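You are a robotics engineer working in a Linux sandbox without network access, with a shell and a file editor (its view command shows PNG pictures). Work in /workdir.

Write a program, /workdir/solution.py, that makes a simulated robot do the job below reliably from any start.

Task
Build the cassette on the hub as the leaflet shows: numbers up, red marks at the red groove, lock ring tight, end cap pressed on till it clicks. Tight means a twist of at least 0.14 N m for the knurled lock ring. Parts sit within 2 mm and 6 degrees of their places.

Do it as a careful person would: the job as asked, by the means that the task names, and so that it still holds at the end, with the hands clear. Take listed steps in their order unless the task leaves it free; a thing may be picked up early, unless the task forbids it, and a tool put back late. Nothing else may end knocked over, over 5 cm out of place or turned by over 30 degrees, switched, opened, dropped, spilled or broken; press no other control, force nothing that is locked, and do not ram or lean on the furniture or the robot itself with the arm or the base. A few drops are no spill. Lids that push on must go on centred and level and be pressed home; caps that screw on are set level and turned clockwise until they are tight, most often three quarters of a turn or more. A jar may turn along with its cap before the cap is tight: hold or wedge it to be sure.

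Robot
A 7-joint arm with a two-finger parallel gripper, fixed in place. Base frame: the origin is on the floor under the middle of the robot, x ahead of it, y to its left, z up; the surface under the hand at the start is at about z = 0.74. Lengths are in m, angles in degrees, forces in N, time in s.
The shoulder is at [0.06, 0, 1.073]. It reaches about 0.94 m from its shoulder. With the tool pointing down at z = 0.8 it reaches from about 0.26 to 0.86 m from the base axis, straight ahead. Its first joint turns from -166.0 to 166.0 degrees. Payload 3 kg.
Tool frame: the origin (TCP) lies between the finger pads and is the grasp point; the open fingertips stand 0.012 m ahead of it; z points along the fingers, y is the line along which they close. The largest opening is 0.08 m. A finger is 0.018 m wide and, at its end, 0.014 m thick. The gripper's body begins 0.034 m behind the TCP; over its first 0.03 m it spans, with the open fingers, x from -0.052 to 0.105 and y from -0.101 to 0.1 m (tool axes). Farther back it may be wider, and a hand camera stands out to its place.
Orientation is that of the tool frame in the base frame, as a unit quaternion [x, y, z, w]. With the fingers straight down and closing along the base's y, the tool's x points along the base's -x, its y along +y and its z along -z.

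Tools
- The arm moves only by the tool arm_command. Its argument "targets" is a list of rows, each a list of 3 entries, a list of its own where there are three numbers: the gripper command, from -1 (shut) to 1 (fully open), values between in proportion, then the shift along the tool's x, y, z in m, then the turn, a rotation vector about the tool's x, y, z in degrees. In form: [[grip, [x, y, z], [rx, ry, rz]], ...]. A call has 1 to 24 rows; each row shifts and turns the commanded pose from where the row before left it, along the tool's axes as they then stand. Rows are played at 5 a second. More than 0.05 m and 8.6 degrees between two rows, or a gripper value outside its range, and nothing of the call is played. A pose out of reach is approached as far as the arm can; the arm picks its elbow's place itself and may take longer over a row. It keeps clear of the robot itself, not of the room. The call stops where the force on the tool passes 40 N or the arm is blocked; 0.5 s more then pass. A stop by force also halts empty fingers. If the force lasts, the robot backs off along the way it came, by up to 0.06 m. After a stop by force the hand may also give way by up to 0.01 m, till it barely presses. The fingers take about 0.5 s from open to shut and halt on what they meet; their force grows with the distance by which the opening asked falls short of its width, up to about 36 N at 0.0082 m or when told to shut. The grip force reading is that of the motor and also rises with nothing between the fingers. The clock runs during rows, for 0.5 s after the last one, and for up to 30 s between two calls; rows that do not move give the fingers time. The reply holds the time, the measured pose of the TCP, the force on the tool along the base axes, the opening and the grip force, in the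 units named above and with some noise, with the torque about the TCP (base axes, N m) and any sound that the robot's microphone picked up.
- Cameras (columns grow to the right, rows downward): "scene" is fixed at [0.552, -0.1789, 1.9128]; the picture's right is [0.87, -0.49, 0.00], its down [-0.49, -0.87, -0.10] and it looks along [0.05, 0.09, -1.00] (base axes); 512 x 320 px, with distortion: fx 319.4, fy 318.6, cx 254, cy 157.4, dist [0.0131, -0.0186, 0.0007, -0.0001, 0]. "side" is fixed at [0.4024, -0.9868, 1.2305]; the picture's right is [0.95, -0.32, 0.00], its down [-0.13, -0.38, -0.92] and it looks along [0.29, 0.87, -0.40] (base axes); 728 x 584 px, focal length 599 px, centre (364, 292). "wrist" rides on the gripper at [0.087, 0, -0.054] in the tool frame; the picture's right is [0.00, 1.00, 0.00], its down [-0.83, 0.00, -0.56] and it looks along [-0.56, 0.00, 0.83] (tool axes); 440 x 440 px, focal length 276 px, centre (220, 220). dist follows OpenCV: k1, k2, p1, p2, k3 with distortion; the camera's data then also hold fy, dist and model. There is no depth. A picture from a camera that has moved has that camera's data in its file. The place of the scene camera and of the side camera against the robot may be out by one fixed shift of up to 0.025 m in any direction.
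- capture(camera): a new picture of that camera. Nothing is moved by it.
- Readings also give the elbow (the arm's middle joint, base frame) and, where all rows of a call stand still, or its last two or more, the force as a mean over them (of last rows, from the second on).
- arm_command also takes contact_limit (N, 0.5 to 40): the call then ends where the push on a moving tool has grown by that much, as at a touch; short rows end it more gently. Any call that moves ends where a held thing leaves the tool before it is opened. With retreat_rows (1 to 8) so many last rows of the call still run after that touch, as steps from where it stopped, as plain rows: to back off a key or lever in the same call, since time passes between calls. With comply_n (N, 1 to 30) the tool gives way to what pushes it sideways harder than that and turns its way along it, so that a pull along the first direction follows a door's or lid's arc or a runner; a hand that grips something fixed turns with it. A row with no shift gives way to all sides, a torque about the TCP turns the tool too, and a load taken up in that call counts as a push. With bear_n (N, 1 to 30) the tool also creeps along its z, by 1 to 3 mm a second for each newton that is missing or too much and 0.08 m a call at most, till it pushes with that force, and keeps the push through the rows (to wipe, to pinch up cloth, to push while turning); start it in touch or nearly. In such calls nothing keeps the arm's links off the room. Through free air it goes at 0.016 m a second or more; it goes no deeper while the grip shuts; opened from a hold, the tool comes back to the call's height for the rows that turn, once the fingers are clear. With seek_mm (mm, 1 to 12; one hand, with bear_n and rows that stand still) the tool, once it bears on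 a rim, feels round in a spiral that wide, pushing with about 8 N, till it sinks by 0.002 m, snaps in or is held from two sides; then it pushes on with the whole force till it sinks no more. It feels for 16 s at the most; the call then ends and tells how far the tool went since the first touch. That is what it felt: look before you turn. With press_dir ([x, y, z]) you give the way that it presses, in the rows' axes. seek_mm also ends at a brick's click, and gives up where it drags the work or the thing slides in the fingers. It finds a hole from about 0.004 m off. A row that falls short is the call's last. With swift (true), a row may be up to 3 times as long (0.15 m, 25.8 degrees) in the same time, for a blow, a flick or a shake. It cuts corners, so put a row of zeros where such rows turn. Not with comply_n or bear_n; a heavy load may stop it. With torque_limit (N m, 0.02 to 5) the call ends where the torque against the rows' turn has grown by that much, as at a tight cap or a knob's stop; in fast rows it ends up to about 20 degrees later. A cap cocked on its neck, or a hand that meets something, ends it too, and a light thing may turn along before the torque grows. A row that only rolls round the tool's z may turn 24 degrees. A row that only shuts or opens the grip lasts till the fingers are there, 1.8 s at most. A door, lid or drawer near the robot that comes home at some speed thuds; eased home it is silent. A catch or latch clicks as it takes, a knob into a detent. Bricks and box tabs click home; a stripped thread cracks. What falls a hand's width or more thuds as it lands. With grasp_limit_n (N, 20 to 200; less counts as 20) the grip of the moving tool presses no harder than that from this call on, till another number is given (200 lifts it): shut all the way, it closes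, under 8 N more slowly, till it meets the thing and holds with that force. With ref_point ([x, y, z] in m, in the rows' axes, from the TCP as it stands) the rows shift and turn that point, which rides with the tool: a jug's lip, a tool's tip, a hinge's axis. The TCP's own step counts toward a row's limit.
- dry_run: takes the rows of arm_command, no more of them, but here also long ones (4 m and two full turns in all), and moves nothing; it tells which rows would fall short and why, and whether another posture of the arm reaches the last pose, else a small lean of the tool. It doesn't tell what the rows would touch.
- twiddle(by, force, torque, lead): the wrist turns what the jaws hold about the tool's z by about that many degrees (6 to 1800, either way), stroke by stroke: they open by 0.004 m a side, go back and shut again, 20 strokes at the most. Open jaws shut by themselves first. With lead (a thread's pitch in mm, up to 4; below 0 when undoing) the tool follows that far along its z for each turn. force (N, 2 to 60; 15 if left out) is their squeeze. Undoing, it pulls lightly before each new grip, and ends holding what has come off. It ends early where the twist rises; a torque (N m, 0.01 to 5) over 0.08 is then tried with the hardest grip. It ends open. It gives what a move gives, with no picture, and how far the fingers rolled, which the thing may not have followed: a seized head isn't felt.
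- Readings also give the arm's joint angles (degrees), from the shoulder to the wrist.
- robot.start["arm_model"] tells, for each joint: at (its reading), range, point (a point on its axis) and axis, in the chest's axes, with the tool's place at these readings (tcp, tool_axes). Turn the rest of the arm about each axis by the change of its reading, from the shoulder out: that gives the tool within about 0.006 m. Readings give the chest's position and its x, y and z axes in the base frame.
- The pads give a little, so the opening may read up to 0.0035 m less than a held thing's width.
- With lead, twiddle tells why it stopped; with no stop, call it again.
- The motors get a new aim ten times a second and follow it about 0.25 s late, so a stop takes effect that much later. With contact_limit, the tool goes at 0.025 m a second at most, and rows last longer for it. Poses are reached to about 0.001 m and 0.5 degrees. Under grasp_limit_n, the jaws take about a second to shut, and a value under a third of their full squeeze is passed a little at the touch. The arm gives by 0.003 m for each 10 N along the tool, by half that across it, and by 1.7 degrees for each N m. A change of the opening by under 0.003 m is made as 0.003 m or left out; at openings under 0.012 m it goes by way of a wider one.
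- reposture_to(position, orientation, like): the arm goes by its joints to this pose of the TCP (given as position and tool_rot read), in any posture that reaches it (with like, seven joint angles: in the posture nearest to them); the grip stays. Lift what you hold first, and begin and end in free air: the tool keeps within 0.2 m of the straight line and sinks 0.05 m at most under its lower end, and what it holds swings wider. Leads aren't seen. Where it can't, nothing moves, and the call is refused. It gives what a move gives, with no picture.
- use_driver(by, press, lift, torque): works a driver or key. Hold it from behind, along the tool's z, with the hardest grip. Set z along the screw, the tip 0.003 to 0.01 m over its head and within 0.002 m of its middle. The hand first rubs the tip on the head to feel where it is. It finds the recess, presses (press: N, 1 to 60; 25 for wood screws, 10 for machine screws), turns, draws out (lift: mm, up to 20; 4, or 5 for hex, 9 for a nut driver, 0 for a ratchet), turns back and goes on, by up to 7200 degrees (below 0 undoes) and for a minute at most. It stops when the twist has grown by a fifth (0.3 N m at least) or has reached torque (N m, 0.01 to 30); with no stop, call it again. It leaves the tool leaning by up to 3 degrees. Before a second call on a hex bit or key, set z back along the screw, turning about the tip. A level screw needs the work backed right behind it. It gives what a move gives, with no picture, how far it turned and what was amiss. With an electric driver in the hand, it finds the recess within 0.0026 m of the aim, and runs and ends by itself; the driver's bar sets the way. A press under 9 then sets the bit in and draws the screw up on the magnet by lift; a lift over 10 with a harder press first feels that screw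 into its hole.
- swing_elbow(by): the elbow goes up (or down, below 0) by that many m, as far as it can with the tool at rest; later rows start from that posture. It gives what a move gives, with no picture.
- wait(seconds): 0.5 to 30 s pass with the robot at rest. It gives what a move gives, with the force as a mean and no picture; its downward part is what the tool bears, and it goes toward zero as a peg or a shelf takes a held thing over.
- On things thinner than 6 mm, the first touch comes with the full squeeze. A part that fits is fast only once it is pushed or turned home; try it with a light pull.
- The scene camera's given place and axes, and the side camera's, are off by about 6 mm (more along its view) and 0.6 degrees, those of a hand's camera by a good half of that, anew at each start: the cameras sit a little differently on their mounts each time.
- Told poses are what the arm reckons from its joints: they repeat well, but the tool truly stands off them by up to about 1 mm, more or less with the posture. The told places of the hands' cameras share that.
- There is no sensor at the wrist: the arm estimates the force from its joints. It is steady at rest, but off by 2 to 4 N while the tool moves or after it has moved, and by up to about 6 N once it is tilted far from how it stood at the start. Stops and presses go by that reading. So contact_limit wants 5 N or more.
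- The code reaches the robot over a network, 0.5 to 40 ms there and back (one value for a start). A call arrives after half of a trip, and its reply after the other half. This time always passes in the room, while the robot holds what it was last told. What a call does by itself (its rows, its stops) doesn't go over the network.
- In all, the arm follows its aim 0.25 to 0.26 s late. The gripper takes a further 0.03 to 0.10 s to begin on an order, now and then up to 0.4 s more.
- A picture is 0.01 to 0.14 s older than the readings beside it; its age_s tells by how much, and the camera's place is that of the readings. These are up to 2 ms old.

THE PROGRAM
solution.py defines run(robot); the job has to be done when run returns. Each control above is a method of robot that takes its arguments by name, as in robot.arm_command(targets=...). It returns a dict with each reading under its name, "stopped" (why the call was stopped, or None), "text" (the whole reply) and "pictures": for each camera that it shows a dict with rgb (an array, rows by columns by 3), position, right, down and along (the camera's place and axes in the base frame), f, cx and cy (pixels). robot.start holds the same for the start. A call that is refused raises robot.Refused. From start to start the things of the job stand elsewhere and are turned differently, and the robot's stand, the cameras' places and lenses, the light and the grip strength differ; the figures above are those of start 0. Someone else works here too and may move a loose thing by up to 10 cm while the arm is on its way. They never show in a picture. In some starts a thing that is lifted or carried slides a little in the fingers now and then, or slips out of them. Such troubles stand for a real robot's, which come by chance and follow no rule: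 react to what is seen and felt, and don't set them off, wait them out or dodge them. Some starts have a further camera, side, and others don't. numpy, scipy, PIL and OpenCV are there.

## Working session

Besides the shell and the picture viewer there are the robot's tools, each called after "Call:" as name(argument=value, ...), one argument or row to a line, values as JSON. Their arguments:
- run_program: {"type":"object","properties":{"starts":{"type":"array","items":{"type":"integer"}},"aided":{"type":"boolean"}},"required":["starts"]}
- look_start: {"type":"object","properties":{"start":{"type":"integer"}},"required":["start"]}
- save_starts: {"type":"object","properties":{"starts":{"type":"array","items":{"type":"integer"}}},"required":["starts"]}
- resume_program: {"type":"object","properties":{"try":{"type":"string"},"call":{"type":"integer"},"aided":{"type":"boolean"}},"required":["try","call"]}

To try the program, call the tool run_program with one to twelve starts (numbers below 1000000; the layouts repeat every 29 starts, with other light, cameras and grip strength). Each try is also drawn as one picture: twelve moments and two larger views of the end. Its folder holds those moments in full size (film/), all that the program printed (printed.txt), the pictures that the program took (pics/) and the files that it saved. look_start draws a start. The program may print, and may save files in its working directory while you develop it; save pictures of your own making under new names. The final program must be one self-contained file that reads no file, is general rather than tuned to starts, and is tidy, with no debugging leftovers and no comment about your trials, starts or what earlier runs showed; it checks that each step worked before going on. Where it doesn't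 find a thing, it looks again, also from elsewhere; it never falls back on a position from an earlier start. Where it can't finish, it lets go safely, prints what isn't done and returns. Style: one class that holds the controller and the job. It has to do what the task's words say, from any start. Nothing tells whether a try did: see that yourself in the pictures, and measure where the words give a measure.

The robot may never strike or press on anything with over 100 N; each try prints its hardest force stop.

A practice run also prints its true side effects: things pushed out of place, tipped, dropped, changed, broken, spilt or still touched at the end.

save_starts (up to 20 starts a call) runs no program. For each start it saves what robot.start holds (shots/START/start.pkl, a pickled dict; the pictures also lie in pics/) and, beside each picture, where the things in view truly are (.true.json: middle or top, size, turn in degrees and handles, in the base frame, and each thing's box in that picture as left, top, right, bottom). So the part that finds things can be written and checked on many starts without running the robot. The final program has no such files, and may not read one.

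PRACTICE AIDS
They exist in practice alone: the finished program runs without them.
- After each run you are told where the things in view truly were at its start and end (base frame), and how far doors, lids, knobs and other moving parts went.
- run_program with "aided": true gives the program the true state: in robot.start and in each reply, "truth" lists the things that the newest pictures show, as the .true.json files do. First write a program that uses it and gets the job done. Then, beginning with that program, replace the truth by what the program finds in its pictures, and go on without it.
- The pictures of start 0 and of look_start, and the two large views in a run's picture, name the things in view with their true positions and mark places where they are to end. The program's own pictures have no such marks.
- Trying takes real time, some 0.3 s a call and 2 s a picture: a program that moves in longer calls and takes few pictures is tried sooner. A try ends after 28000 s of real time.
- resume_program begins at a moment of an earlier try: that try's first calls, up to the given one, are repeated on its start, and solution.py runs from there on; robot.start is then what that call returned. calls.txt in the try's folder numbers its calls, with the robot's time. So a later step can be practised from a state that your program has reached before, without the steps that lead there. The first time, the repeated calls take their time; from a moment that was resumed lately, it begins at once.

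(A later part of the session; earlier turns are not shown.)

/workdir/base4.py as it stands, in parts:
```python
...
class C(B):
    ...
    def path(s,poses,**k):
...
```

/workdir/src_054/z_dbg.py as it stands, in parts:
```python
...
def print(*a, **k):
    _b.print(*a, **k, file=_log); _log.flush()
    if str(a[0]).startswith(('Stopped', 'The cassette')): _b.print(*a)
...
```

View /workdir/runs/057_start178/film.png

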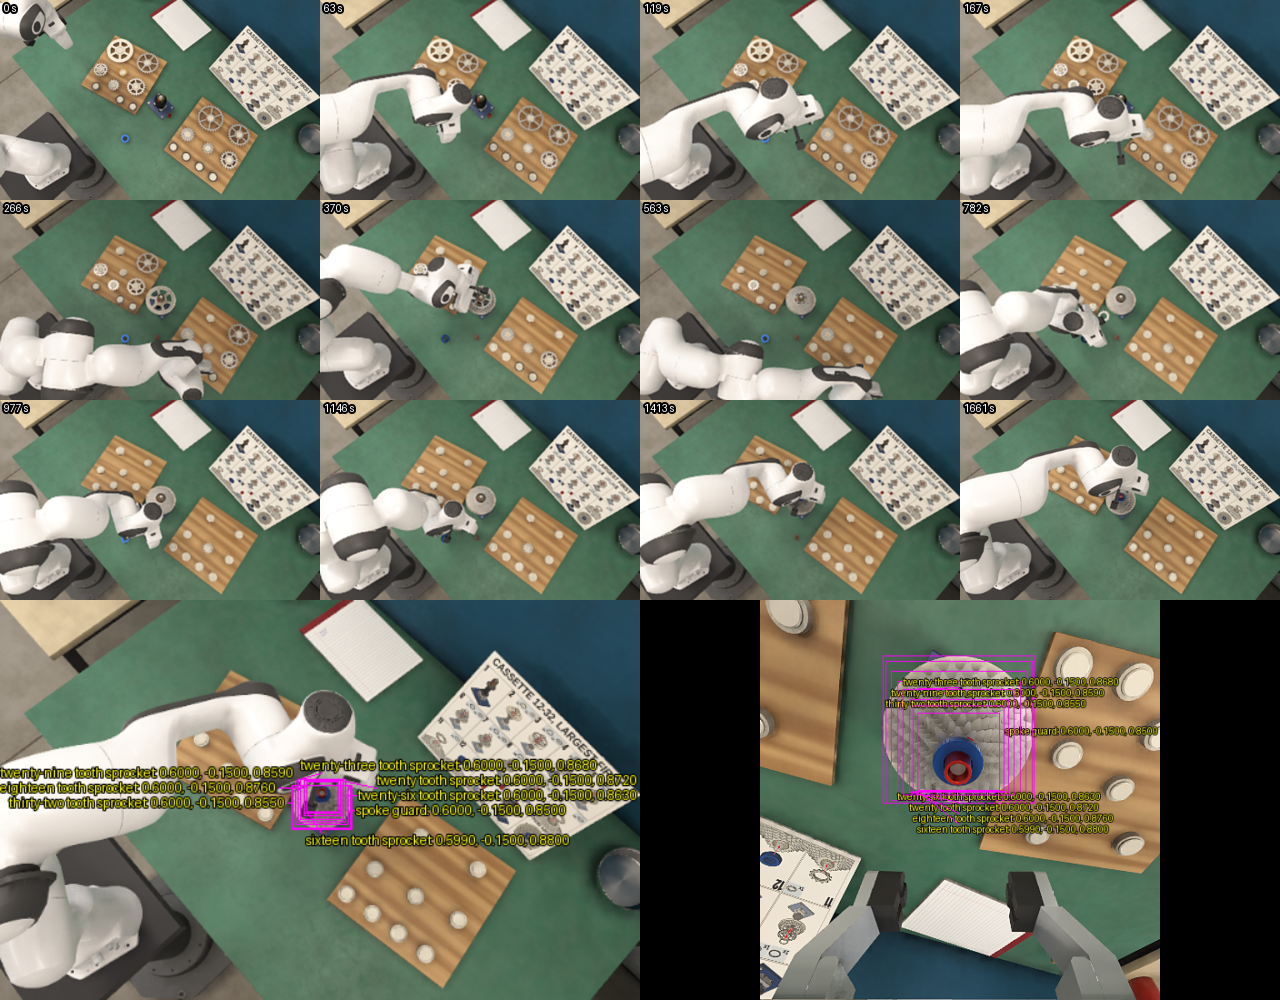

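View /workdir/runs/057_start181/film.png

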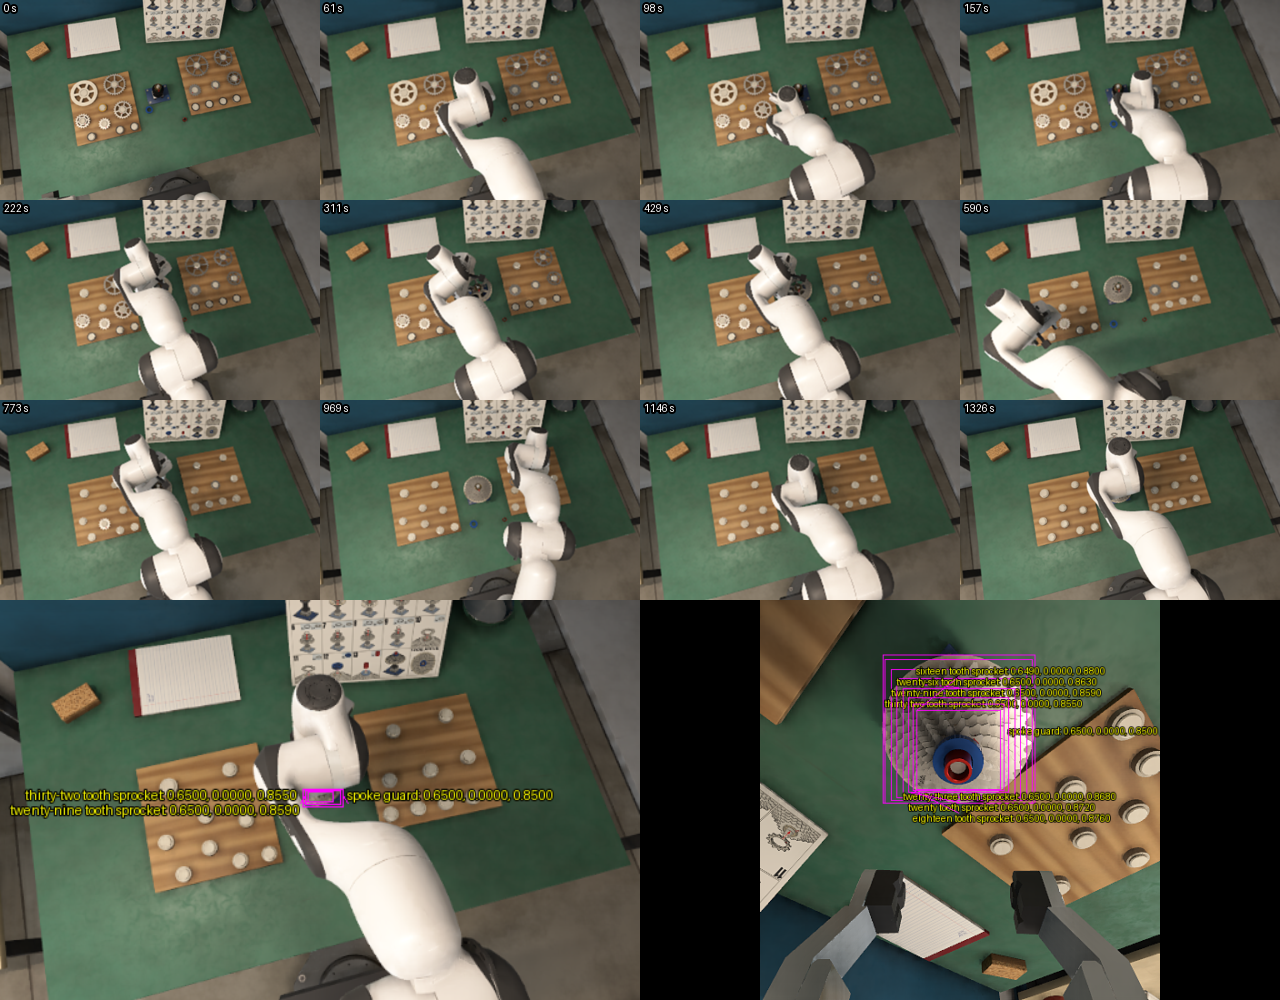

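```bash
cd /workdir && ls runs/057_start178 runs/057_start178/film && for s in 172 173 174 175 176 177 178 179 180 181 182 183; do echo "== $s: $(ls runs/057_start$s/pics/*.png | wc -l) pics; last: $(ls runs/057_start$s/pics/*.png | tail -3 | xargs -n1 basename | tr '\n' ' ')"; done; tail -30 runs/057_start178/calls.txt | cut -c1-260; cat vp.py
```

```text
runs/057_start178:
calls.txt
film
film.png
pics
printed.txt
solution.py

runs/057_start178/film:
00_0s.png
01_63s.png
02_119s.png
03_167s.png
04_266s.png
05_370s.png
06_563s.png
07_782s.png
08_977s.png
09_1146s.png
10_1413s.png
11_1661s.png
== 172: 178 pics; last: 642_wrist.png 644_wrist.png 665_wrist.png 
== 173: 160 pics; last: 563_wrist.png 565_wrist.png 586_wrist.png 
== 174: 174 pics; last: 638_wrist.png 640_wrist.png 661_wrist.png 
== 175: 163 pics; last: 570_wrist.png 572_wrist.png 594_wrist.png 
== 176: 167 pics; last: 594_wrist.png 596_wrist.png 617_wrist.png 
== 177: 178 pics; last: 645_wrist.png 647_wrist.png 669_wrist.png 
== 178: 224 pics; last: 909_wrist.png 911_wrist.png 931_wrist.png 
== 179: 188 pics; last: 659_wrist.png 661_wrist.png 682_wrist.png 
== 180: 171 pics; last: 610_wrist.png 612_wrist.png 634_wrist.png 
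== 181: 199 pics; last: 744_wrist.png 746_wrist.png 767_wrist.png 
== 182: 175 pics; last: 640_wrist.png 642_wrist.png 664_wrist.png 
== 183: 180 pics; last: 640_wrist.png 642_wrist.png 664_wrist.png 
842 1632.2 s arm_command
843 1632.2 s capture
844 1635.8 s arm_command
845 1637.6 s arm_command
846 1638.9 s arm_command
847 1639.8 s arm_command
848 1639.8 s capture
849 1642.8 s arm_command
850 1642.8 s capture
851 1643.8 s arm_command
852 1644.8 s arm_command
853 1645.8 s arm_command
854 1646.7 s arm_command
855 1647.5 s arm_command
856 1648.5 s arm_command
857 1649.4 s arm_command
858 1650.3 s arm_command
859 1651.2 s arm_command
860 1652.1 s arm_command
861 1653.0 s arm_command
862 1653.9 s arm_command
863 1654.8 s arm_command
864 1655.7 s arm_command
865 1656.6 s arm_command
866 1657.5 s arm_command
867 1658.2 s arm_command
868 1659.3 s arm_command
869 1660.2 s arm_command
870 1660.2 s capture
871 1661.3 s arm_command
import sys
from util import *
run=sys.argv[1]; ids=sys.argv[2].split(','); cols=int(sys.argv[3]) if len(sys.argv)>3 else 5
crop=tuple(map(int,sys.argv[4].split(','))) if len(sys.argv)>4 else (40,420,30,410)
sc=float(sys.argv[5]) if len(sys.argv)>5 else 0.8
I=[cv2.imread(f'runs/{run}/pics/{int(i):03d}_wrist.png')[crop[0]:crop[1],crop[2]:crop[3],::-1].copy() for i in ids]
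sheet('v',I,cols,sc,ids)
```

```bash
cd /workdir && cat > endsheet.py <<'E'
import glob, cv2, numpy as np
ims=[]
for s in range(172,184):
    f=sorted(glob.glob(f'runs/057_start{s}/pics/*_wrist.png'))[-1]
    im=cv2.imread(f)[50:260,115:325]
    im=cv2.resize(im,None,fx=1.5,fy=1.5,interpolation=cv2.INTER_CUBIC)
    cv2.putText(im,str(s),(4,18),0,0.6,(0,255,255),2)
    ims.append(im)
cv2.imwrite('tmp/end.png',np.vstack([np.hstack(ims[i:i+4]) for i in (0,4,8)]))
E
python3 endsheet.py; for s in 178 181 182 172 174; do echo "== $s"; cat runs/057_start$s/printed.txt; grep -v -E "arm_command$|capture$" runs/057_start$s/calls.txt | cut -c1-160 | grep -v dry_run | tail -25; done; ls runs/057_start178/pics | tail -70 | grep png | tr '\n' ' '
```

```text
== 178
The spacer slipped out of the fingers.
The 14T sprocket slipped out of the fingers.
The 14T sprocket slipped out of the fingers.
The cassette is built: lock ring tight, end cap clicked on.
692 1197.4 s reposture_to
696 1200.9 s reposture_to
712 1231.9 s reposture_to
715 1241.8 s reposture_to
720 1250.8 s reposture_to
726 1272.6 s reposture_to
751 1307.3 s reposture_to
772 1332.0 s reposture_to
775 1338.0 s reposture_to
780 1346.4 s reposture_to
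786 1363.6 s reposture_to
803 1412.7 s twiddle
805 1442.4 s twiddle
807 1472.4 s twiddle
809 1502.1 s twiddle
811 1531.8 s twiddle
813 1561.8 s twiddle
815 1574.4 s twiddle
817 1587.0 s twiddle
823 1593.2 s reposture_to
826 1599.6 s reposture_to
827 1602.0 s reposture_to
832 1612.5 s reposture_to
833 1615.0 s reposture_to
839 1629.4 s reposture_to
== 181
The 12T sprocket slipped out of the fingers.
The cassette is built: lock ring tight, end cap clicked on.
539 822.0 s reposture_to
542 831.7 s reposture_to
546 834.2 s reposture_to
550 866.7 s reposture_to
555 874.4 s reposture_to
561 915.7 s reposture_to
574 933.6 s reposture_to
577 942.0 s reposture_to
582 951.4 s reposture_to
588 972.6 s reposture_to
614 1003.8 s reposture_to
617 1010.0 s reposture_to
622 1018.7 s reposture_to
628 1035.9 s reposture_to
645 1085.8 s twiddle
647 1115.4 s twiddle
649 1146.0 s twiddle
651 1176.0 s twiddle
653 1205.5 s twiddle
655 1243.1 s twiddle
657 1257.7 s twiddle
663 1263.7 s reposture_to
666 1268.1 s reposture_to
671 1276.9 s reposture_to
677 1292.1 s reposture_to
== 182
The 14T sprocket slipped out of the fingers.
The end cap slipped out of the fingers.
The cassette is built: lock ring tight, end cap clicked on.
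413 587.3 s reposture_to
434 612.0 s reposture_to
454 636.7 s reposture_to
458 639.3 s reposture_to
462 642.0 s reposture_to
467 647.8 s reposture_to
488 672.2 s reposture_to
491 678.7 s reposture_to
496 686.5 s reposture_to
502 703.0 s reposture_to
519 751.4 s twiddle
521 782.0 s twiddle
523 812.4 s twiddle
525 842.9 s twiddle
527 873.4 s twiddle
529 911.7 s twiddle
531 925.8 s twiddle
537 932.1 s reposture_to
540 936.6 s reposture_to
545 944.6 s reposture_to
551 958.5 s reposture_to
566 977.2 s reposture_to
569 981.9 s reposture_to
574 989.3 s reposture_to
580 1003.3 s reposture_to
== 172
The 26T sprocket slipped out of the fingers.
The cassette is built: lock ring tight, end cap clicked on.
326 556.0 s reposture_to
347 583.4 s reposture_to
371 613.0 s reposture_to
372 614.8 s reposture_to
393 640.9 s reposture_to
414 670.5 s reposture_to
435 695.4 s reposture_to
456 720.5 s reposture_to
477 746.9 s reposture_to
498 772.5 s reposture_to
519 797.0 s reposture_to
522 803.2 s reposture_to
527 812.0 s reposture_to
533 828.4 s reposture_to
550 877.0 s twiddle
552 899.0 s twiddle
554 925.2 s twiddle
556 950.4 s twiddle
558 975.9 s twiddle
560 1010.7 s twiddle
562 1027.6 s twiddle
568 1033.9 s reposture_to
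571 1038.5 s reposture_to
576 1047.0 s reposture_to
582 1062.9 s reposture_to
== 174
The spoke guard slipped out of the fingers.
The 29T sprocket slipped out of the fingers.
The cassette is built: lock ring tight, end cap clicked on.
388 605.1 s reposture_to
409 632.3 s reposture_to
430 657.8 s reposture_to
451 683.6 s reposture_to
472 709.8 s reposture_to
493 734.8 s reposture_to
496 740.8 s reposture_to
501 749.5 s reposture_to
507 765.6 s reposture_to
524 814.3 s twiddle
526 844.9 s twiddle
528 876.3 s twiddle
530 907.1 s twiddle
532 938.0 s twiddle
534 968.7 s twiddle
536 982.5 s twiddle
538 996.0 s twiddle
544 1002.4 s reposture_to
547 1007.5 s reposture_to
552 1015.8 s reposture_to
558 1031.6 s reposture_to
563 1040.0 s reposture_to
566 1045.8 s reposture_to
571 1055.4 s reposture_to
577 1070.9 s reposture_to
755_wrist.png 761_wrist.png 770_wrist.png 774_wrist.png 779_wrist.png 785_wrist.png 787_wrist.png 795_wrist.png 798_wrist.png 800_wrist.png 802_wrist.png 805_wrist.png 810_wrist.png 812_wrist.png 817_wrist.png 819_wrist.png 821_wrist.png 823_wrist.png 826_wrist.png 831_wrist.png 836_wrist.png 841_wrist.png 846_wrist.png 848_wrist.png 853_wrist.png 855_wrist.png 881_wrist.png 886_wrist.png 891_wrist.png 897_wrist.png 902_wrist.png 904_wrist.png 909_wrist.png 911_wrist.png 931_wrist.png 
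```

View /workdir/tmp/end.png

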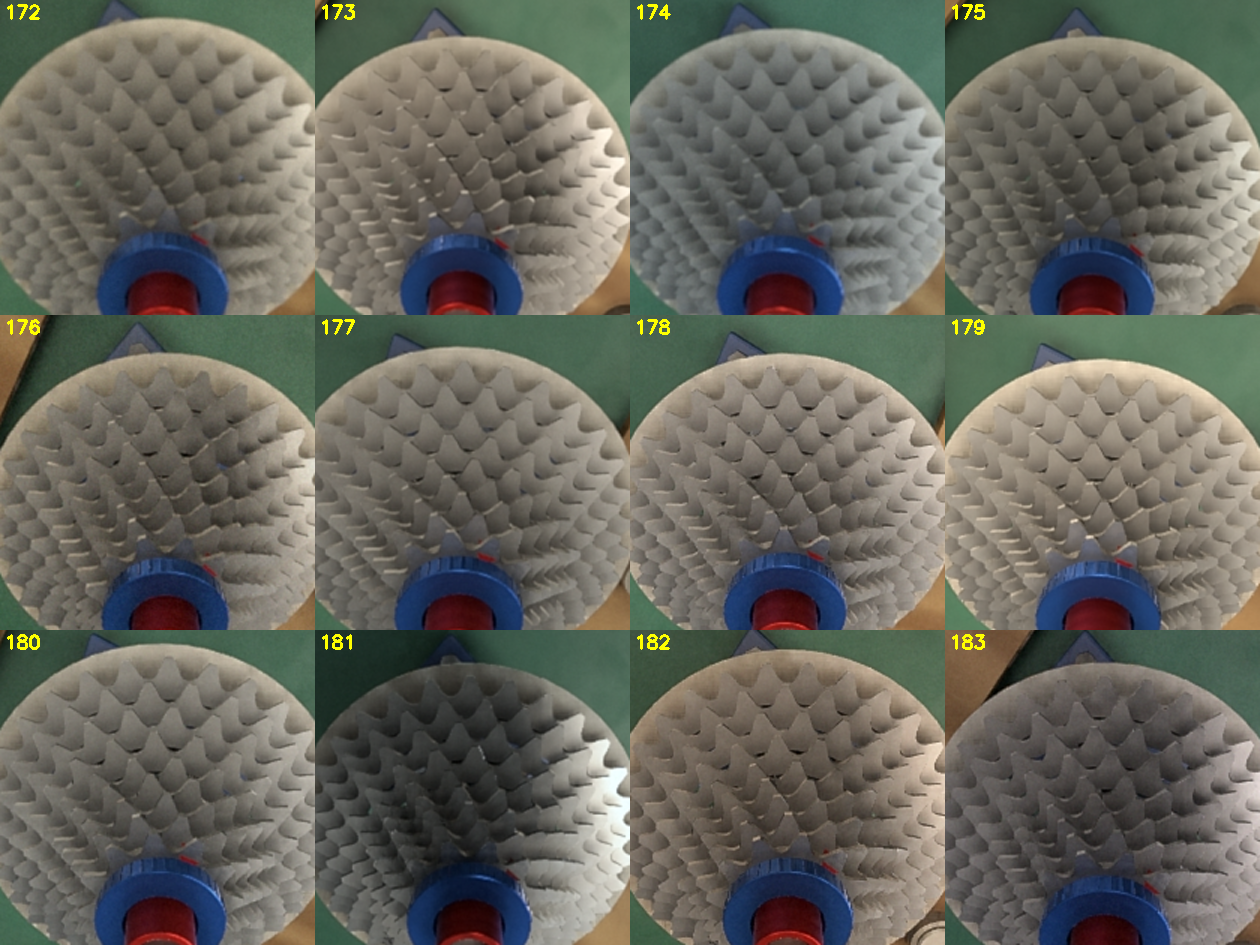

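```bash
cd /workdir && cat > seq.py <<'E'
import glob, cv2, numpy as np, sys, os
s=sys.argv[1]; lo=int(sys.argv[2]); hi=int(sys.argv[3]); cols=int(sys.argv[4]); sc=float(sys.argv[5])
ims=[]
for f in sorted(glob.glob(f'runs/057_start{s}/pics/*_wrist.png')):
    n=int(os.path.basename(f)[:3])
    if lo<=n<=hi:
        im=cv2.imread(f)[40:420,30:410]
        im=cv2.resize(im,None,fx=sc,fy=sc,interpolation=cv2.INTER_AREA)
        cv2.putText(im,str(n),(4,14),0,0.45,(0,255,255),1)
        ims.append(im)
while len(ims)%cols: ims.append(np.zeros_like(ims[0]))
cv2.imwrite(f'tmp/seq{s}.png',np.vstack([np.hstack(ims[i:i+cols]) for i in range(0,len(ims),cols)]))
print(len(ims))
E
python3 seq.py 178 480 830 11 0.4; python3 seq.py 181 470 660 9 0.45; python3 seq.py 182 400 530 7 0.5; grep -n -i -E "stop|force" runs/057_start178/calls.txt runs/057_start181/calls.txt | head
```

```text
77
54
42
```

View /workdir/tmp/seq178.png

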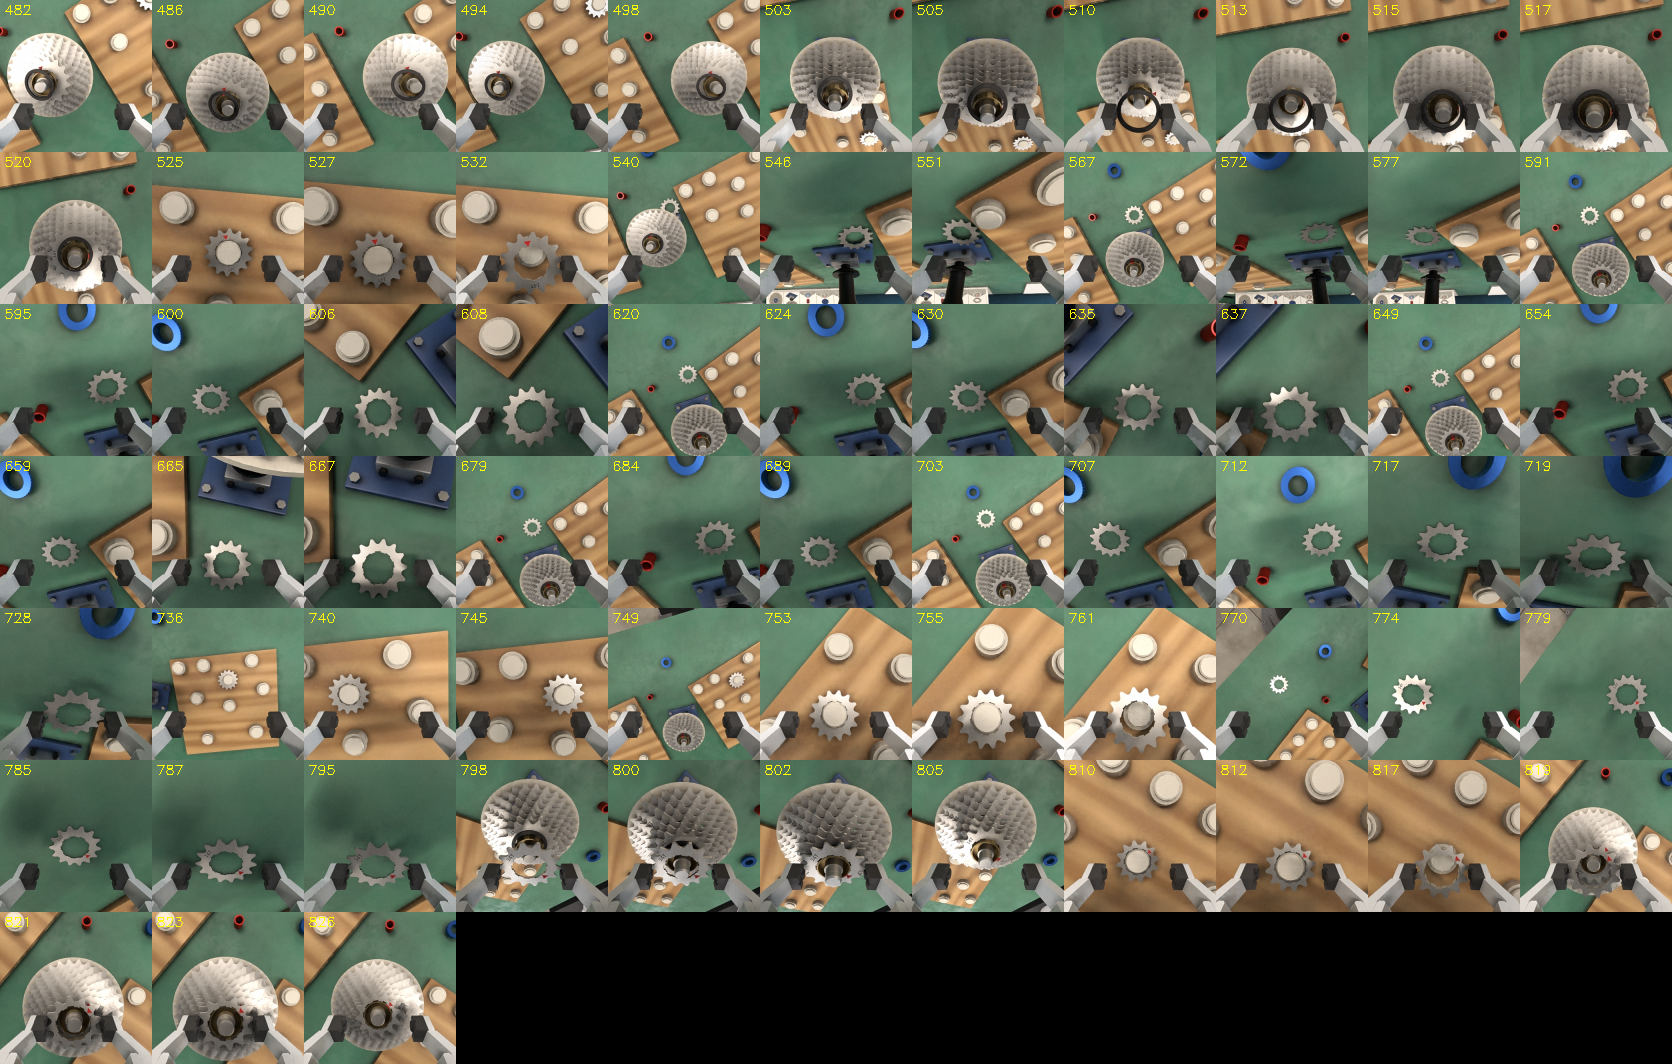

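View /workdir/tmp/seq181.png

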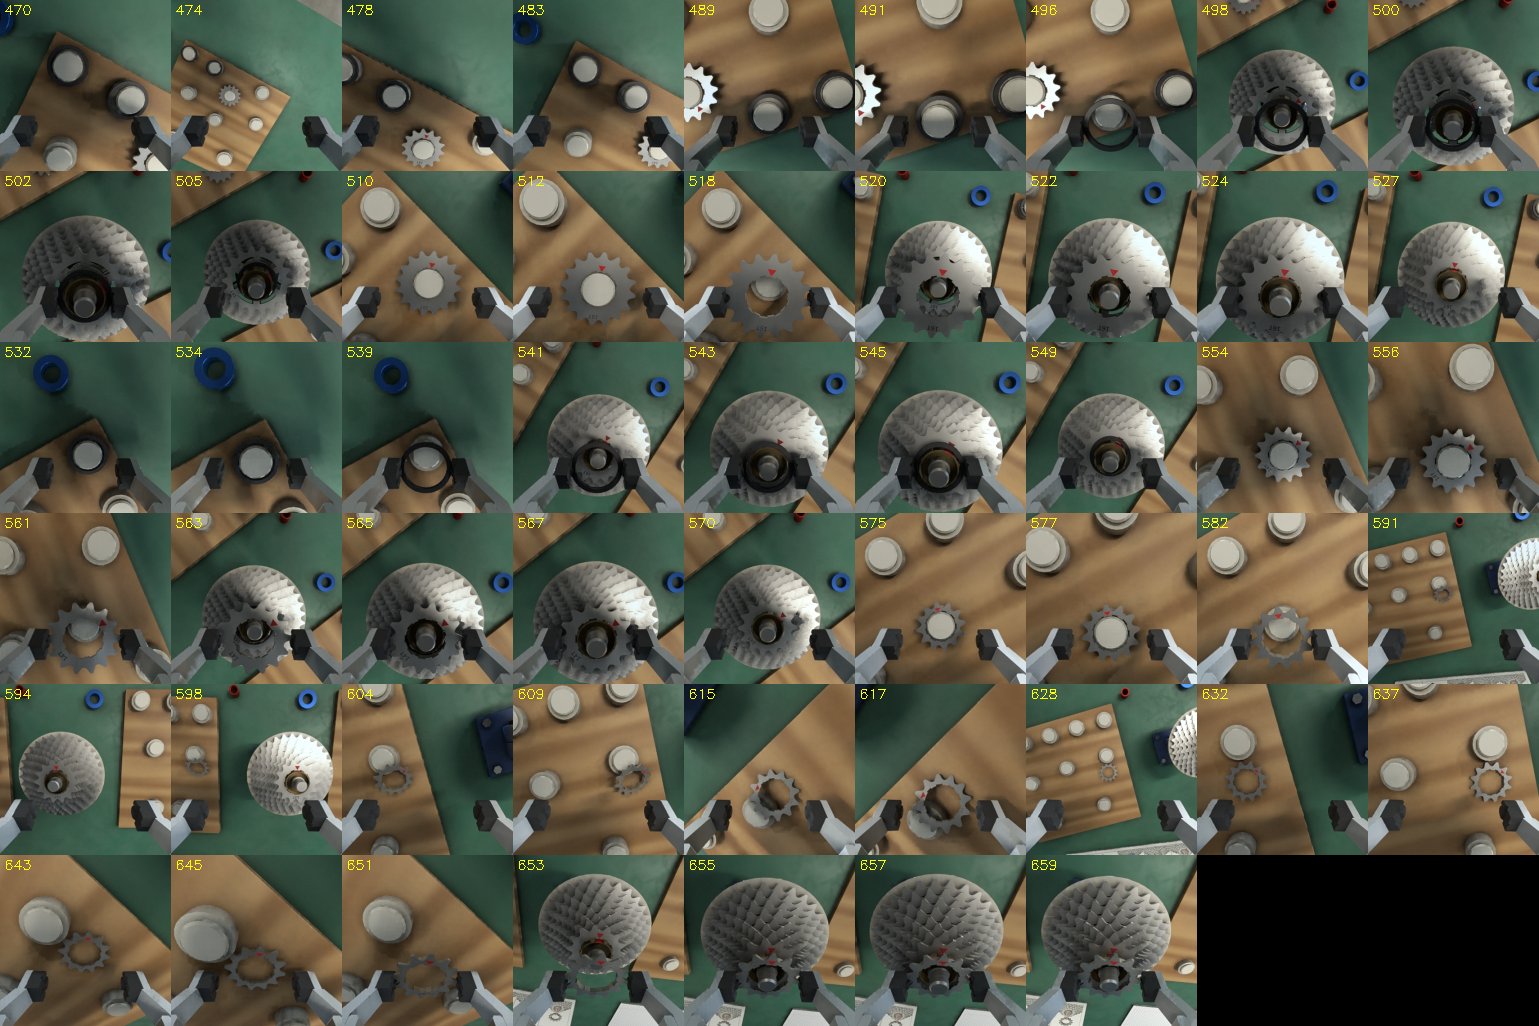

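View /workdir/tmp/seq182.png

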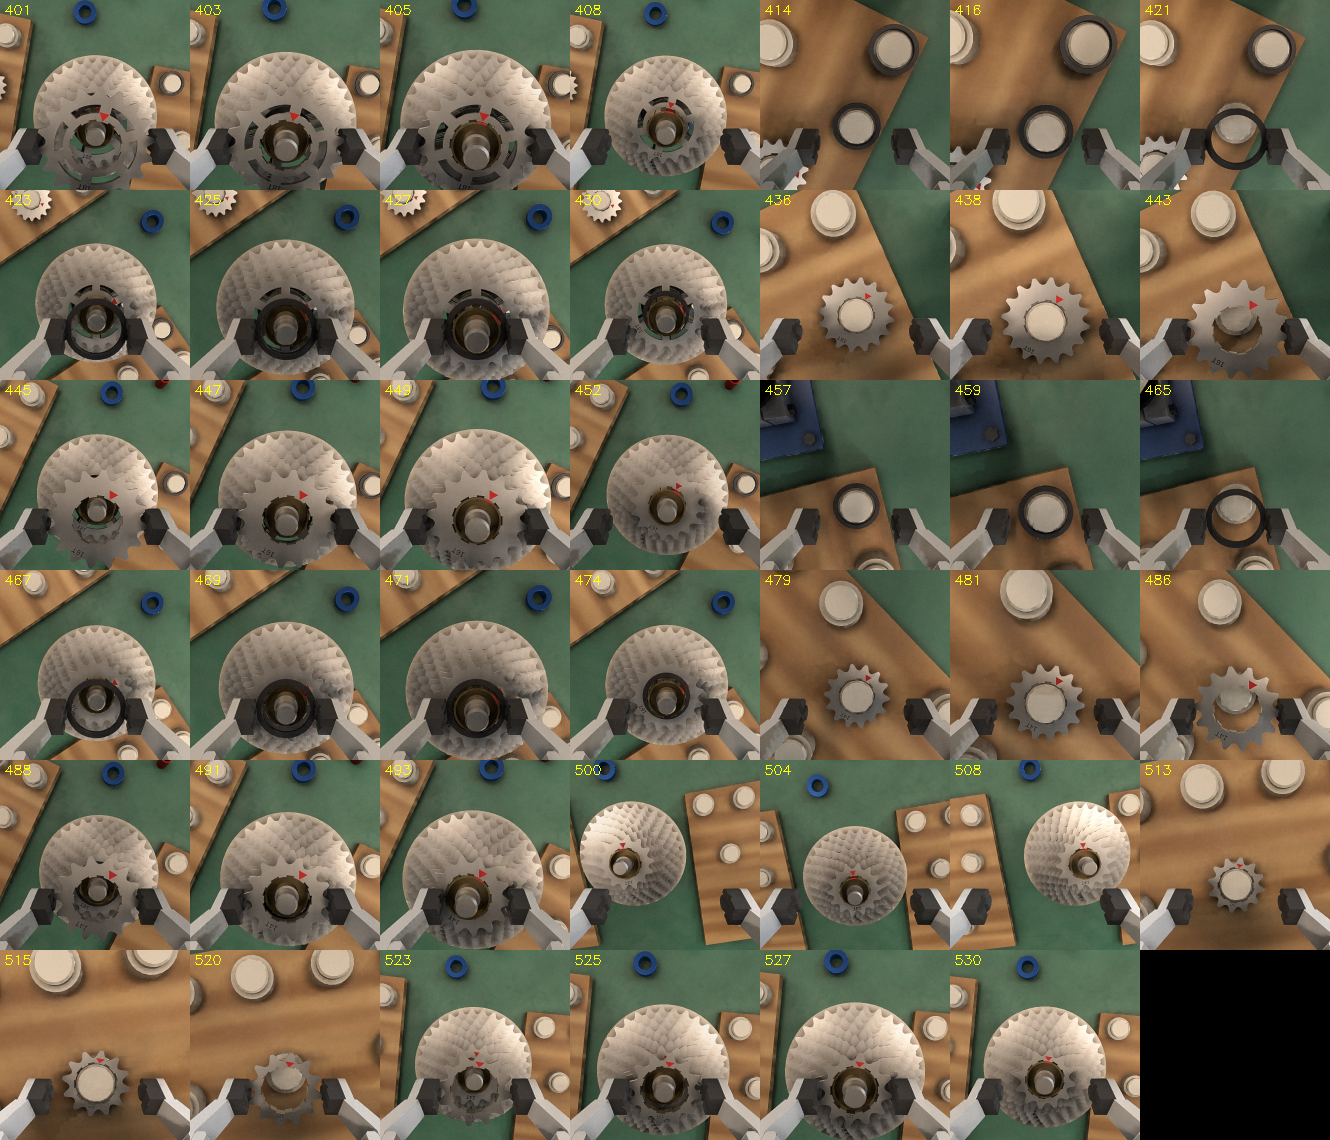

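```bash
cd /workdir && cat > zoom.py <<'E'
import cv2, numpy as np
L=[(178,795),(178,802),(178,805),(178,819),(178,826),(182,504),(182,523),(181,594)]
ims=[]
for s,n in L:
    im=cv2.imread(f'runs/057_start{s}/pics/{n:03d}_wrist.png')[170:390,110:330]
    im=cv2.resize(im,None,fx=1.7,fy=1.7,interpolation=cv2.INTER_CUBIC)
    cv2.putText(im,f'{s}:{n}',(4,18),0,0.6,(0,255,255),2)
    ims.append(im)
cv2.imwrite('tmp/zoom.png',np.vstack([np.hstack(ims[:4]),np.hstack(ims[4:])]))
E
python3 zoom.py; grep -n -E "^class |^def |    def " solution.py | cut -c1-110 | head -130; md5sum solution.py runs/057_start178/solution.py; grep -n -i -E "open\(|truth|pickle|imwrite|#D|start [0-9]" solution.py | head
```

```text
22:def pose_of(rotation, place=(0, 0, 0)):
28:def shift(x=0.0, y=0.0, z=0.0):
32:def turn(axis, angle=1.0):
37:def turn_vector(pose):
41:def apply(pose, points):
45:def heading(vector):
49:def lean(pose):
54:def wrap(angle):
58:def level(place, yaw=0.0):
62:def at_height(pose, z):
66:def hand(yaw, pitch):
71:def pitch_for(up):
76:def gap(pose, other):
81:def between(start, goal, step, step_angle):
101:def make_picture(shot, tool, opening, mount=CAMERA_MOUNT):
116:def project(picture, points):
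121:def on_plane(picture, pixel, z):
127:def in_line(picture, pose, z):
132:def middle_of(picture, z):
137:def sample(image, pixels, mode=cv2.INTER_LINEAR):
142:def in_sight(picture, pixels):
146:def grain_of(tones):
153:def outline_pixels(picture, outline, poses):
163:def agreement(picture, outline, poses):
174:def agreements(picture, outline, poses):
178:def best_pose(picture, outline, poses):
183:def around(pose, reach, step):
189:def nearest_edges(picture, pixels, normals, window):
203:def fit(views, pose, play, windows=(3, 2, 1.5)):
233:def circle(radius, z=0.0, count=40, angles=None):
238:def segment(start, end, count):
243:def turned(outline, angles):
248:def windows_outline(inner, outer, half_spoke):
256:def teeth_outline(teeth, tip):
263:def fingers_outline(opening):
269:def crossing(outline, eye, z):
275:def past_body(outline, eye, depth):
280:def flanks(radius, low, high, eye):
289:def tube_outline(outer, inner, height, eye):
300:def hub_outline(picture, hub, part=None):
318:def redness(tones):
322:def blueness(tones):
326:def yellowness(tones):
330:def tones_at(picture, pose, points):
343:def leaning_grip(angle, reach, depth, pitch=30):
351:def depth_of(grip):
355:def rim_grips(angles, thickness=1.8):
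371:def spoke_grips(inner, depth):
379:def side_grips(depth, middle, pad, toppled):
390:def make_part(name, radius, rim, **traits):
406:def sprocket(teeth, **traits):
413:def by_spoke(inner, depth):
417:def by_rim(width, angles, thickness=1.8):
421:def round_part(name, outer, inner, height, **traits):
450:def release_height(part):
455:def leaflet():
467:def calibrate(pictures):
477:def edges_of(part, pose, picture):
489:def refine(pictures, part, pose, play, windows=(3, 2, 1.5)):
493:def match(pictures, part, pose):
497:def candidates(picture, part, plane, reach, count, finest=0.8):
521:def mark_redness(picture, pose):
526:def shows_mark(picture, part, pose):
530:def turn_to_mark(picture, part, pose):
540:def has_colour(picture, part, pose, shown=slice(None)):
548:def is_match(score, part, pose):
553:def find(picture, part, plane, reach):
567:def tilted(part, place, steepest):
574:def hunches(picture, part, planes, reach, count):
586:def patches(picture, part, z):
594:def tumbled(pictures, part, place):
609:def settle(pictures, part, place, spread=0):
611:    def merit(pose):
636:def is_toppled(seen):
640:def pitch_to_right(seen, held):
646:def sort_out(sightings, apart=22):
655:def hub_in(picture, hub, part=None, reach=1.8):
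661:def shows_seated(picture, part, hub, top):
679:def groove_angle(picture, hub):
688:def hue_of(tones):
692:def bare(picture, points, table_hue):
700:def box(xs, ys, zs):
715:def fingers(*openings):
719:def clearance(points, obstacles):
725:def forward(arm, joints):
737:def forearm(arm, joints):
743:def posture(arm, tool):
782:def way_up(tool):
787:class CassetteBuilder:
790:    def __init__(self, robot):
816:    def read(self, reply):
827:    def play(self, rows, **limits):
834:    def move(self, *goals, step=40.0, step_angle=8.0, **limits):
856:    def rise(self, by, **how):
859:    def jaws(self, opening):
865:    def hop(self, goal, joints):
874:    def travel(self, goal):
891:    def feel_way(self, goal):
897:    def held_points(self, sag=0.0):
904:    def clear_over(self, tool, *more):
911:    def carry(self, goal):
925:    def strain(self, tool, roll=0.0):
937:    def azimuth(self, place):
940:    def from_hub(self, place):
943:    def in_work_area(self, place):
947:    def obstacles(self, pegs):
956:    def shoot(self):
959:    def look(self):
962:    def view_of(self, place, distance, yaw, pitch):
966:    def look_at(self, place, distance, side=None):
980:    def tour(self):
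991:    def take_stock(self, pictures):
1001:    def get_bearings(self):
1018:    def measure_hub(self, hub):
1020:        def view(side):
1037:    def inspect(self, part, place, spread=0):
1056:    def is_noted(self, picture, pose):
1060:    def pick_out(self, part, picture, place):
1080:    def search(self, part, place):
1093:    def noted(self, part):
1098:    def locate(self, part):
1115:    def headroom(self, part):
1122:    def is_loose(self, seen):
1127:    def needs_peg(self, seen):
1131:    def choose_grip(self, seen):
1168:    def home_in(self, seen, grip):
1190:    def land(self, goal, slack):
1201:    def take(self, seen, grip):
1228:    def fetch(self, seen, in_the_way=False):
1251:    def set_down(self, goal):
0b05d17eceb642acbec40234ee4de2ab  solution.py
0b05d17eceb642acbec40234ee4de2ab  runs/057_start178/solution.py
```

View /workdir/tmp/zoom.png

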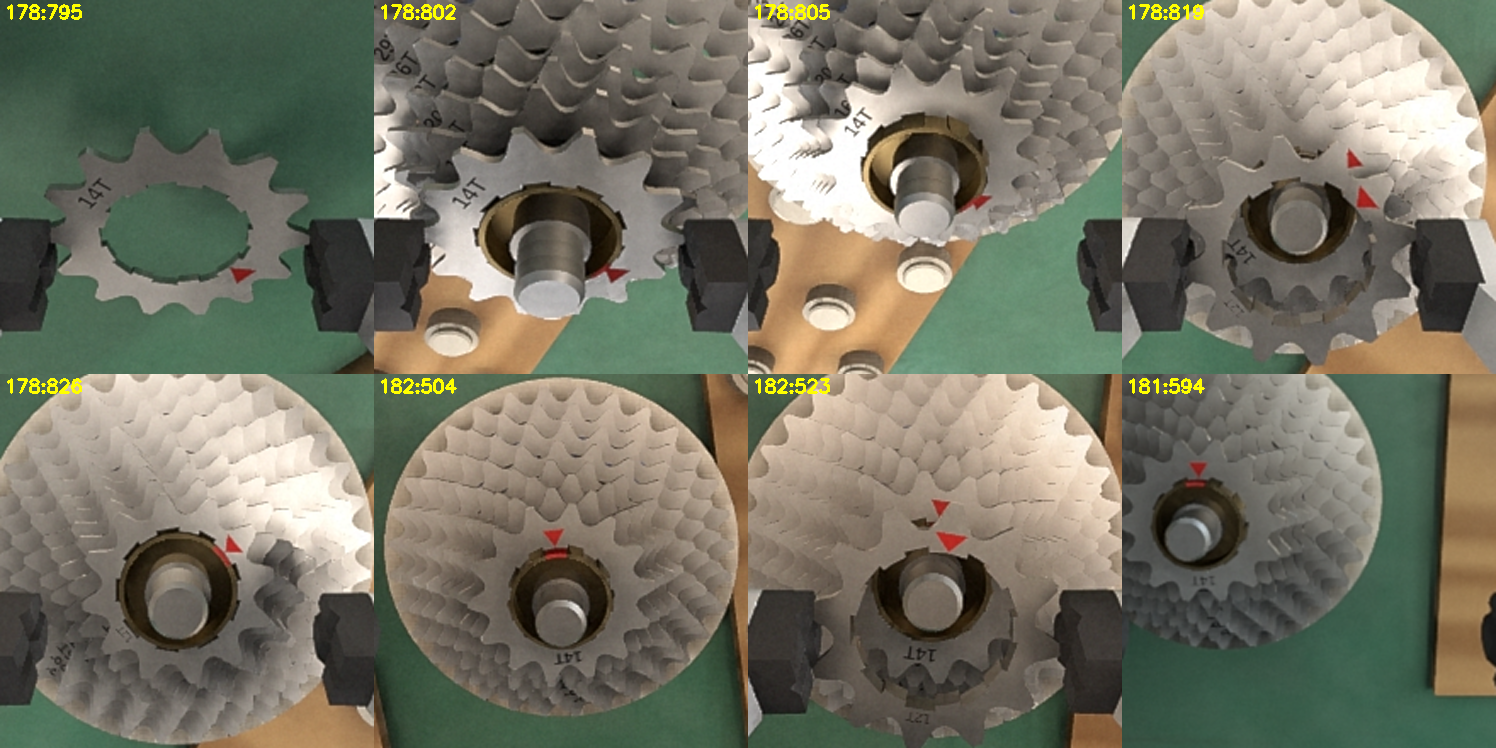

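```bash
cd /workdir && sed -n 1228,1345p solution.py; grep -n "slipped out" solution.py; sed -n 672,722p runs/057_start178/calls.txt | tr '\n' ';' | cut -c1-1800
```

```text
    def fetch(self, seen, in_the_way=False):
        """Takes the part, or else brings it nearer to how it can be taken; tells whether it is held, fit to go on."""
        part, grip = seen.part, self.choose_grip(seen)
        if self.is_loose(seen) and (grip is None or len(self.misses) > 2):
            self.drag(seen)
            self.misses = []
        elif grip is None:
            self.misses = []
        elif self.needs_peg(seen):
            if self.take(seen, grip):
                self.set_aside(self.home - Z * part.thickness)
        elif is_toppled(seen):
            spot = self.free_spot(seen)
            if self.take(seen, grip):
                self.turn_over(spot, pitch_to_right(seen, self.load.pose))
        elif in_the_way or part.tall and lean(grip @ turn(X, 180)) > 5:
            spot = self.free_spot(seen)
            if self.take(seen, grip):
                self.set_aside(spot)
        else:
            return self.take(seen, grip)
        return False

    def set_down(self, goal):
        """Lowers what is held to the goal, or until it touches, and lets go."""
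        part, over = self.load.part, shift(z=12) @ goal
        if self.move(over, step=25) if norm((goal - self.aim)[:2, 3]) < 5 else self.carry(over):
            self.move(goal, step=2, contact_limit=6)
        self.jaws(part.opening)

    def put_back(self, part):
        """Returns a part that is still in the fingers to where it was taken from."""
        if self.load:
            self.set_down(shift(z=0.5) @ self.load.origin @ inv(self.load.pose))
        self.jaws(part.opening)
        self.rise(25, step=10)

    def in_hand(self, picture):
        """Finds the held part in a picture, wherever it has slid; tells whether it shows."""
        if not self.load:
            return False
        part, pose, pivot = self.load.part, picture.tool @ self.load.pose, picture.tool @ shift(*LOW_CORNER)
        play, most = ((3, 1, 3, 0.5, 4, 1), 24) if part.round else ((3, 3, 3, 4, 4, 3), 36)
        slides = [pivot @ shift(x, 0, z) @ turn(Y, swing) @ inv(pivot) @ pose
                  for x in range(-9, 10) for z in range(-6, 9, 2) for swing in range(-most, most + 1, 2)]
        poses = [refine([picture], part, pose, play, (5, 4, 3, 2, 1.5)),
                 refine([picture], part, best_pose(picture, edges_of(part, pose, picture), slides), play)]
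        scores = [match([picture], part, each) for each in poses]
        self.load.pose = inv(picture.tool) @ poses[int(scores[1] > scores[0] + 0.04)]
        return max(scores) > 0.3

    # ------------------------------------------------------------ making room

    def free_spot(self, seen):
        """A place on bare table with room all round it, where the hand can work past the finished stack."""
        front = self.arm.points[0] * [1, 1, 0] + apply(turn(Z, self.azimuth(self.hub[:3, 3])), (400, 0, TABLE))
        spots = around(level(front), 300, 10)[:, :3, 3]
        away = norm((spots - seen.pose[:3, 3])[:, :2], axis=1)
        free = bare(self.look_at(front, 450), spots, self.table_hue) | (away < seen.part.radius + 5)
        room = 10 * cv2.distanceTransform(np.pad(free.reshape(61, 61), 1).astype(np.uint8), cv2.DIST_L2, 5)[1:-1, 1:-1]
        margin, nearest = (90, 190) if is_toppled(seen) else (50, 160)
        merit = np.minimum(room.ravel(), seen.part.radius + margin) - away / 30
        usable = [self.from_hub(spot) > nearest and 350 < norm((spot - self.arm.points[0])[:2]) < 700 for spot in spots]
        best = np.argmax(np.where(usable, merit, -np.inf))
        return spots[best]

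    def lowest(self, tool, rest=TABLE):
        """The tool pose at the least height at which the hand clears the table and its load rests at that height."""
        floors = (HAND_BODY, TABLE + 5), (fingers(self.opening), TABLE), (self.held_points(), rest)
        return shift(z=max(floor - apply(tool, points)[:, 2].min() for points, floor in floors)) @ tool

    def awkwardness(self, *tools):
        rooms = [clearance(apply(tool, HAND_BODY), self.obstacles(self.pegs)) for tool in tools]
        return sum(self.strain(tool, 0.003) + max(0, 20 - room) / 5 for tool, room in zip(tools, rooms))

    def set_aside(self, spot):
        """Stands what is held level on a spot, turned as suits the hand and the arm."""
        goals = [self.lowest(level(spot, yaw) @ inv(self.load.pose), spot[2]) for yaw in range(0, 360, 20)]
        self.set_down(min(goals, key=lambda goal: self.awkwardness(*way_up(goal))))

    def turn_over(self, spot, upright):
        """Swings the held part towards the pitch that rights it, and lets it go low over the spot."""
        part, first = self.load.part, pitch_for(self.tool[2, :3])
        last = upright + np.clip(np.clip(upright, -20, 48) - upright, -part.rights_from, part.rights_from)
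        ways = []
        for yaw in range(0, 360, 15):
            start, middle, end = (shift(*spot) @ hand(yaw, pitch) for pitch in (first, (first + last) / 2, last))
            away = self.lowest(end) @ shift(z=-25 - part.radius)
            ways.append([self.clear_over(start), self.clear_over(middle), self.lowest(end), away,
                         at_height(away @ turn(Y, max(0, -last)), TRAVEL)])
        start, _, end, away, above = min(ways, key=lambda way: self.awkwardness(*way))
        if self.carry(start) and self.carry(shift(z=10) @ end):
            self.move(end, step=2, contact_limit=7)
            self.jaws(min(part.opening + 6, 80))
            self.move(away, shift(z=50) @ away, above, step=20)
        elif self.load:
            self.set_down(self.lowest(self.aim))

    def way_out(self, seen, failed):
        """A short level shift that takes a part away from the hub and past other things, into the open."""
        middle, disc = seen.pose[:3, 3], circle(seen.part.radius + 4, 0, 24)[:, :3]
        obstacles, on_table = self.obstacles(self.pegs), middle[2] - seen.part.thickness < TABLE + 6
        obstacles = obstacles[(obstacles[:, 3] > middle[2] - 8) & (obstacles[:, 3] < HUB_RIM - 60)]

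        def crowding(way):
            points = np.vstack([middle + way * share + disc for share in (0.3, 0.6, 1)])
            hits = (norm(points[:, None, :2] - obstacles[:, :2], axis=2) < obstacles[:, 2]).any(1)
            steps = ~bare(seen.picture, points * [1, 1, 0] + Z * TABLE, self.table_hue)
            reach = norm((middle + way - self.arm.points[0])[:2])
            return (3 * hits.mean() + steps.mean() * (1.5 if on_table else 0.2)
                    - min(self.from_hub(middle + way), 170) / 70 + max(0, abs(reach - 530) - 170) / 100
                    + sum(0.5 * (norm(way - drag.way) < 30) for drag in failed))

        return min((apply(turn(Z, angle), (45, 0, 0)) for angle in range(0, 360, 10)), key=crowding)

    def clearance_under_guard(self, points, obstacles):
        """As clearance, but the stack hangs over what stays well below the spoke guard."""
        guard = self.hub[2, 3] + self.steps[0][1]
824:                print(f'The {self.load.part.name} slipped out of the fingers.')
672 1147.1 s arm_command;673 1147.1 s capture;674 1150.9 s arm_command;675 1153.1 s arm_command;676 1154.4 s arm_command;677 1155.7 s arm_command;678 1158.1 s arm_command;679 1159.7 s reposture_to;680 1160.4 s arm_command;681 1160.5 s capture;682 1170.2 s reposture_to;683 1171.1 s arm_command;684 1175.4 s arm_command;685 1175.4 s capture;686 1177.2 s arm_command;687 1178.2 s reposture_to;688 1179.1 s arm_command;689 1183.4 s arm_command;690 1183.4 s capture;691 1196.1 s arm_command;692 1197.4 s reposture_to;693 1198.1 s arm_command;694 1198.1 s capture;695 1199.4 s arm_command;696 1200.9 s reposture_to;697 1202.6 s arm_command;698 1202.6 s capture;699 1203.6 s arm_command;700 1203.6 s capture;701 1205.4 s arm_command;702 1206.7 s arm_command;703 1208.0 s arm_command;704 1208.9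 s arm_command;705 1208.9 s capture;706 1215.7 s arm_command;707 1221.3 s arm_command;708 1222.9 s arm_command;709 1224.2 s arm_command;710 1227.4 s arm_command;711 1228.5 s arm_command;712 1231.9 s reposture_to;713 1232.6 s arm_command;714 1232.6 s capture;715 1241.8 s reposture_to;716 1242.7 s arm_command;717 1247.9 s arm_command;718 1247.9 s capture;719 1249.8 s arm_command;720 1250.8 s reposture_to;721 1251.7 s arm_command;722 1256.9 s arm_command;
```

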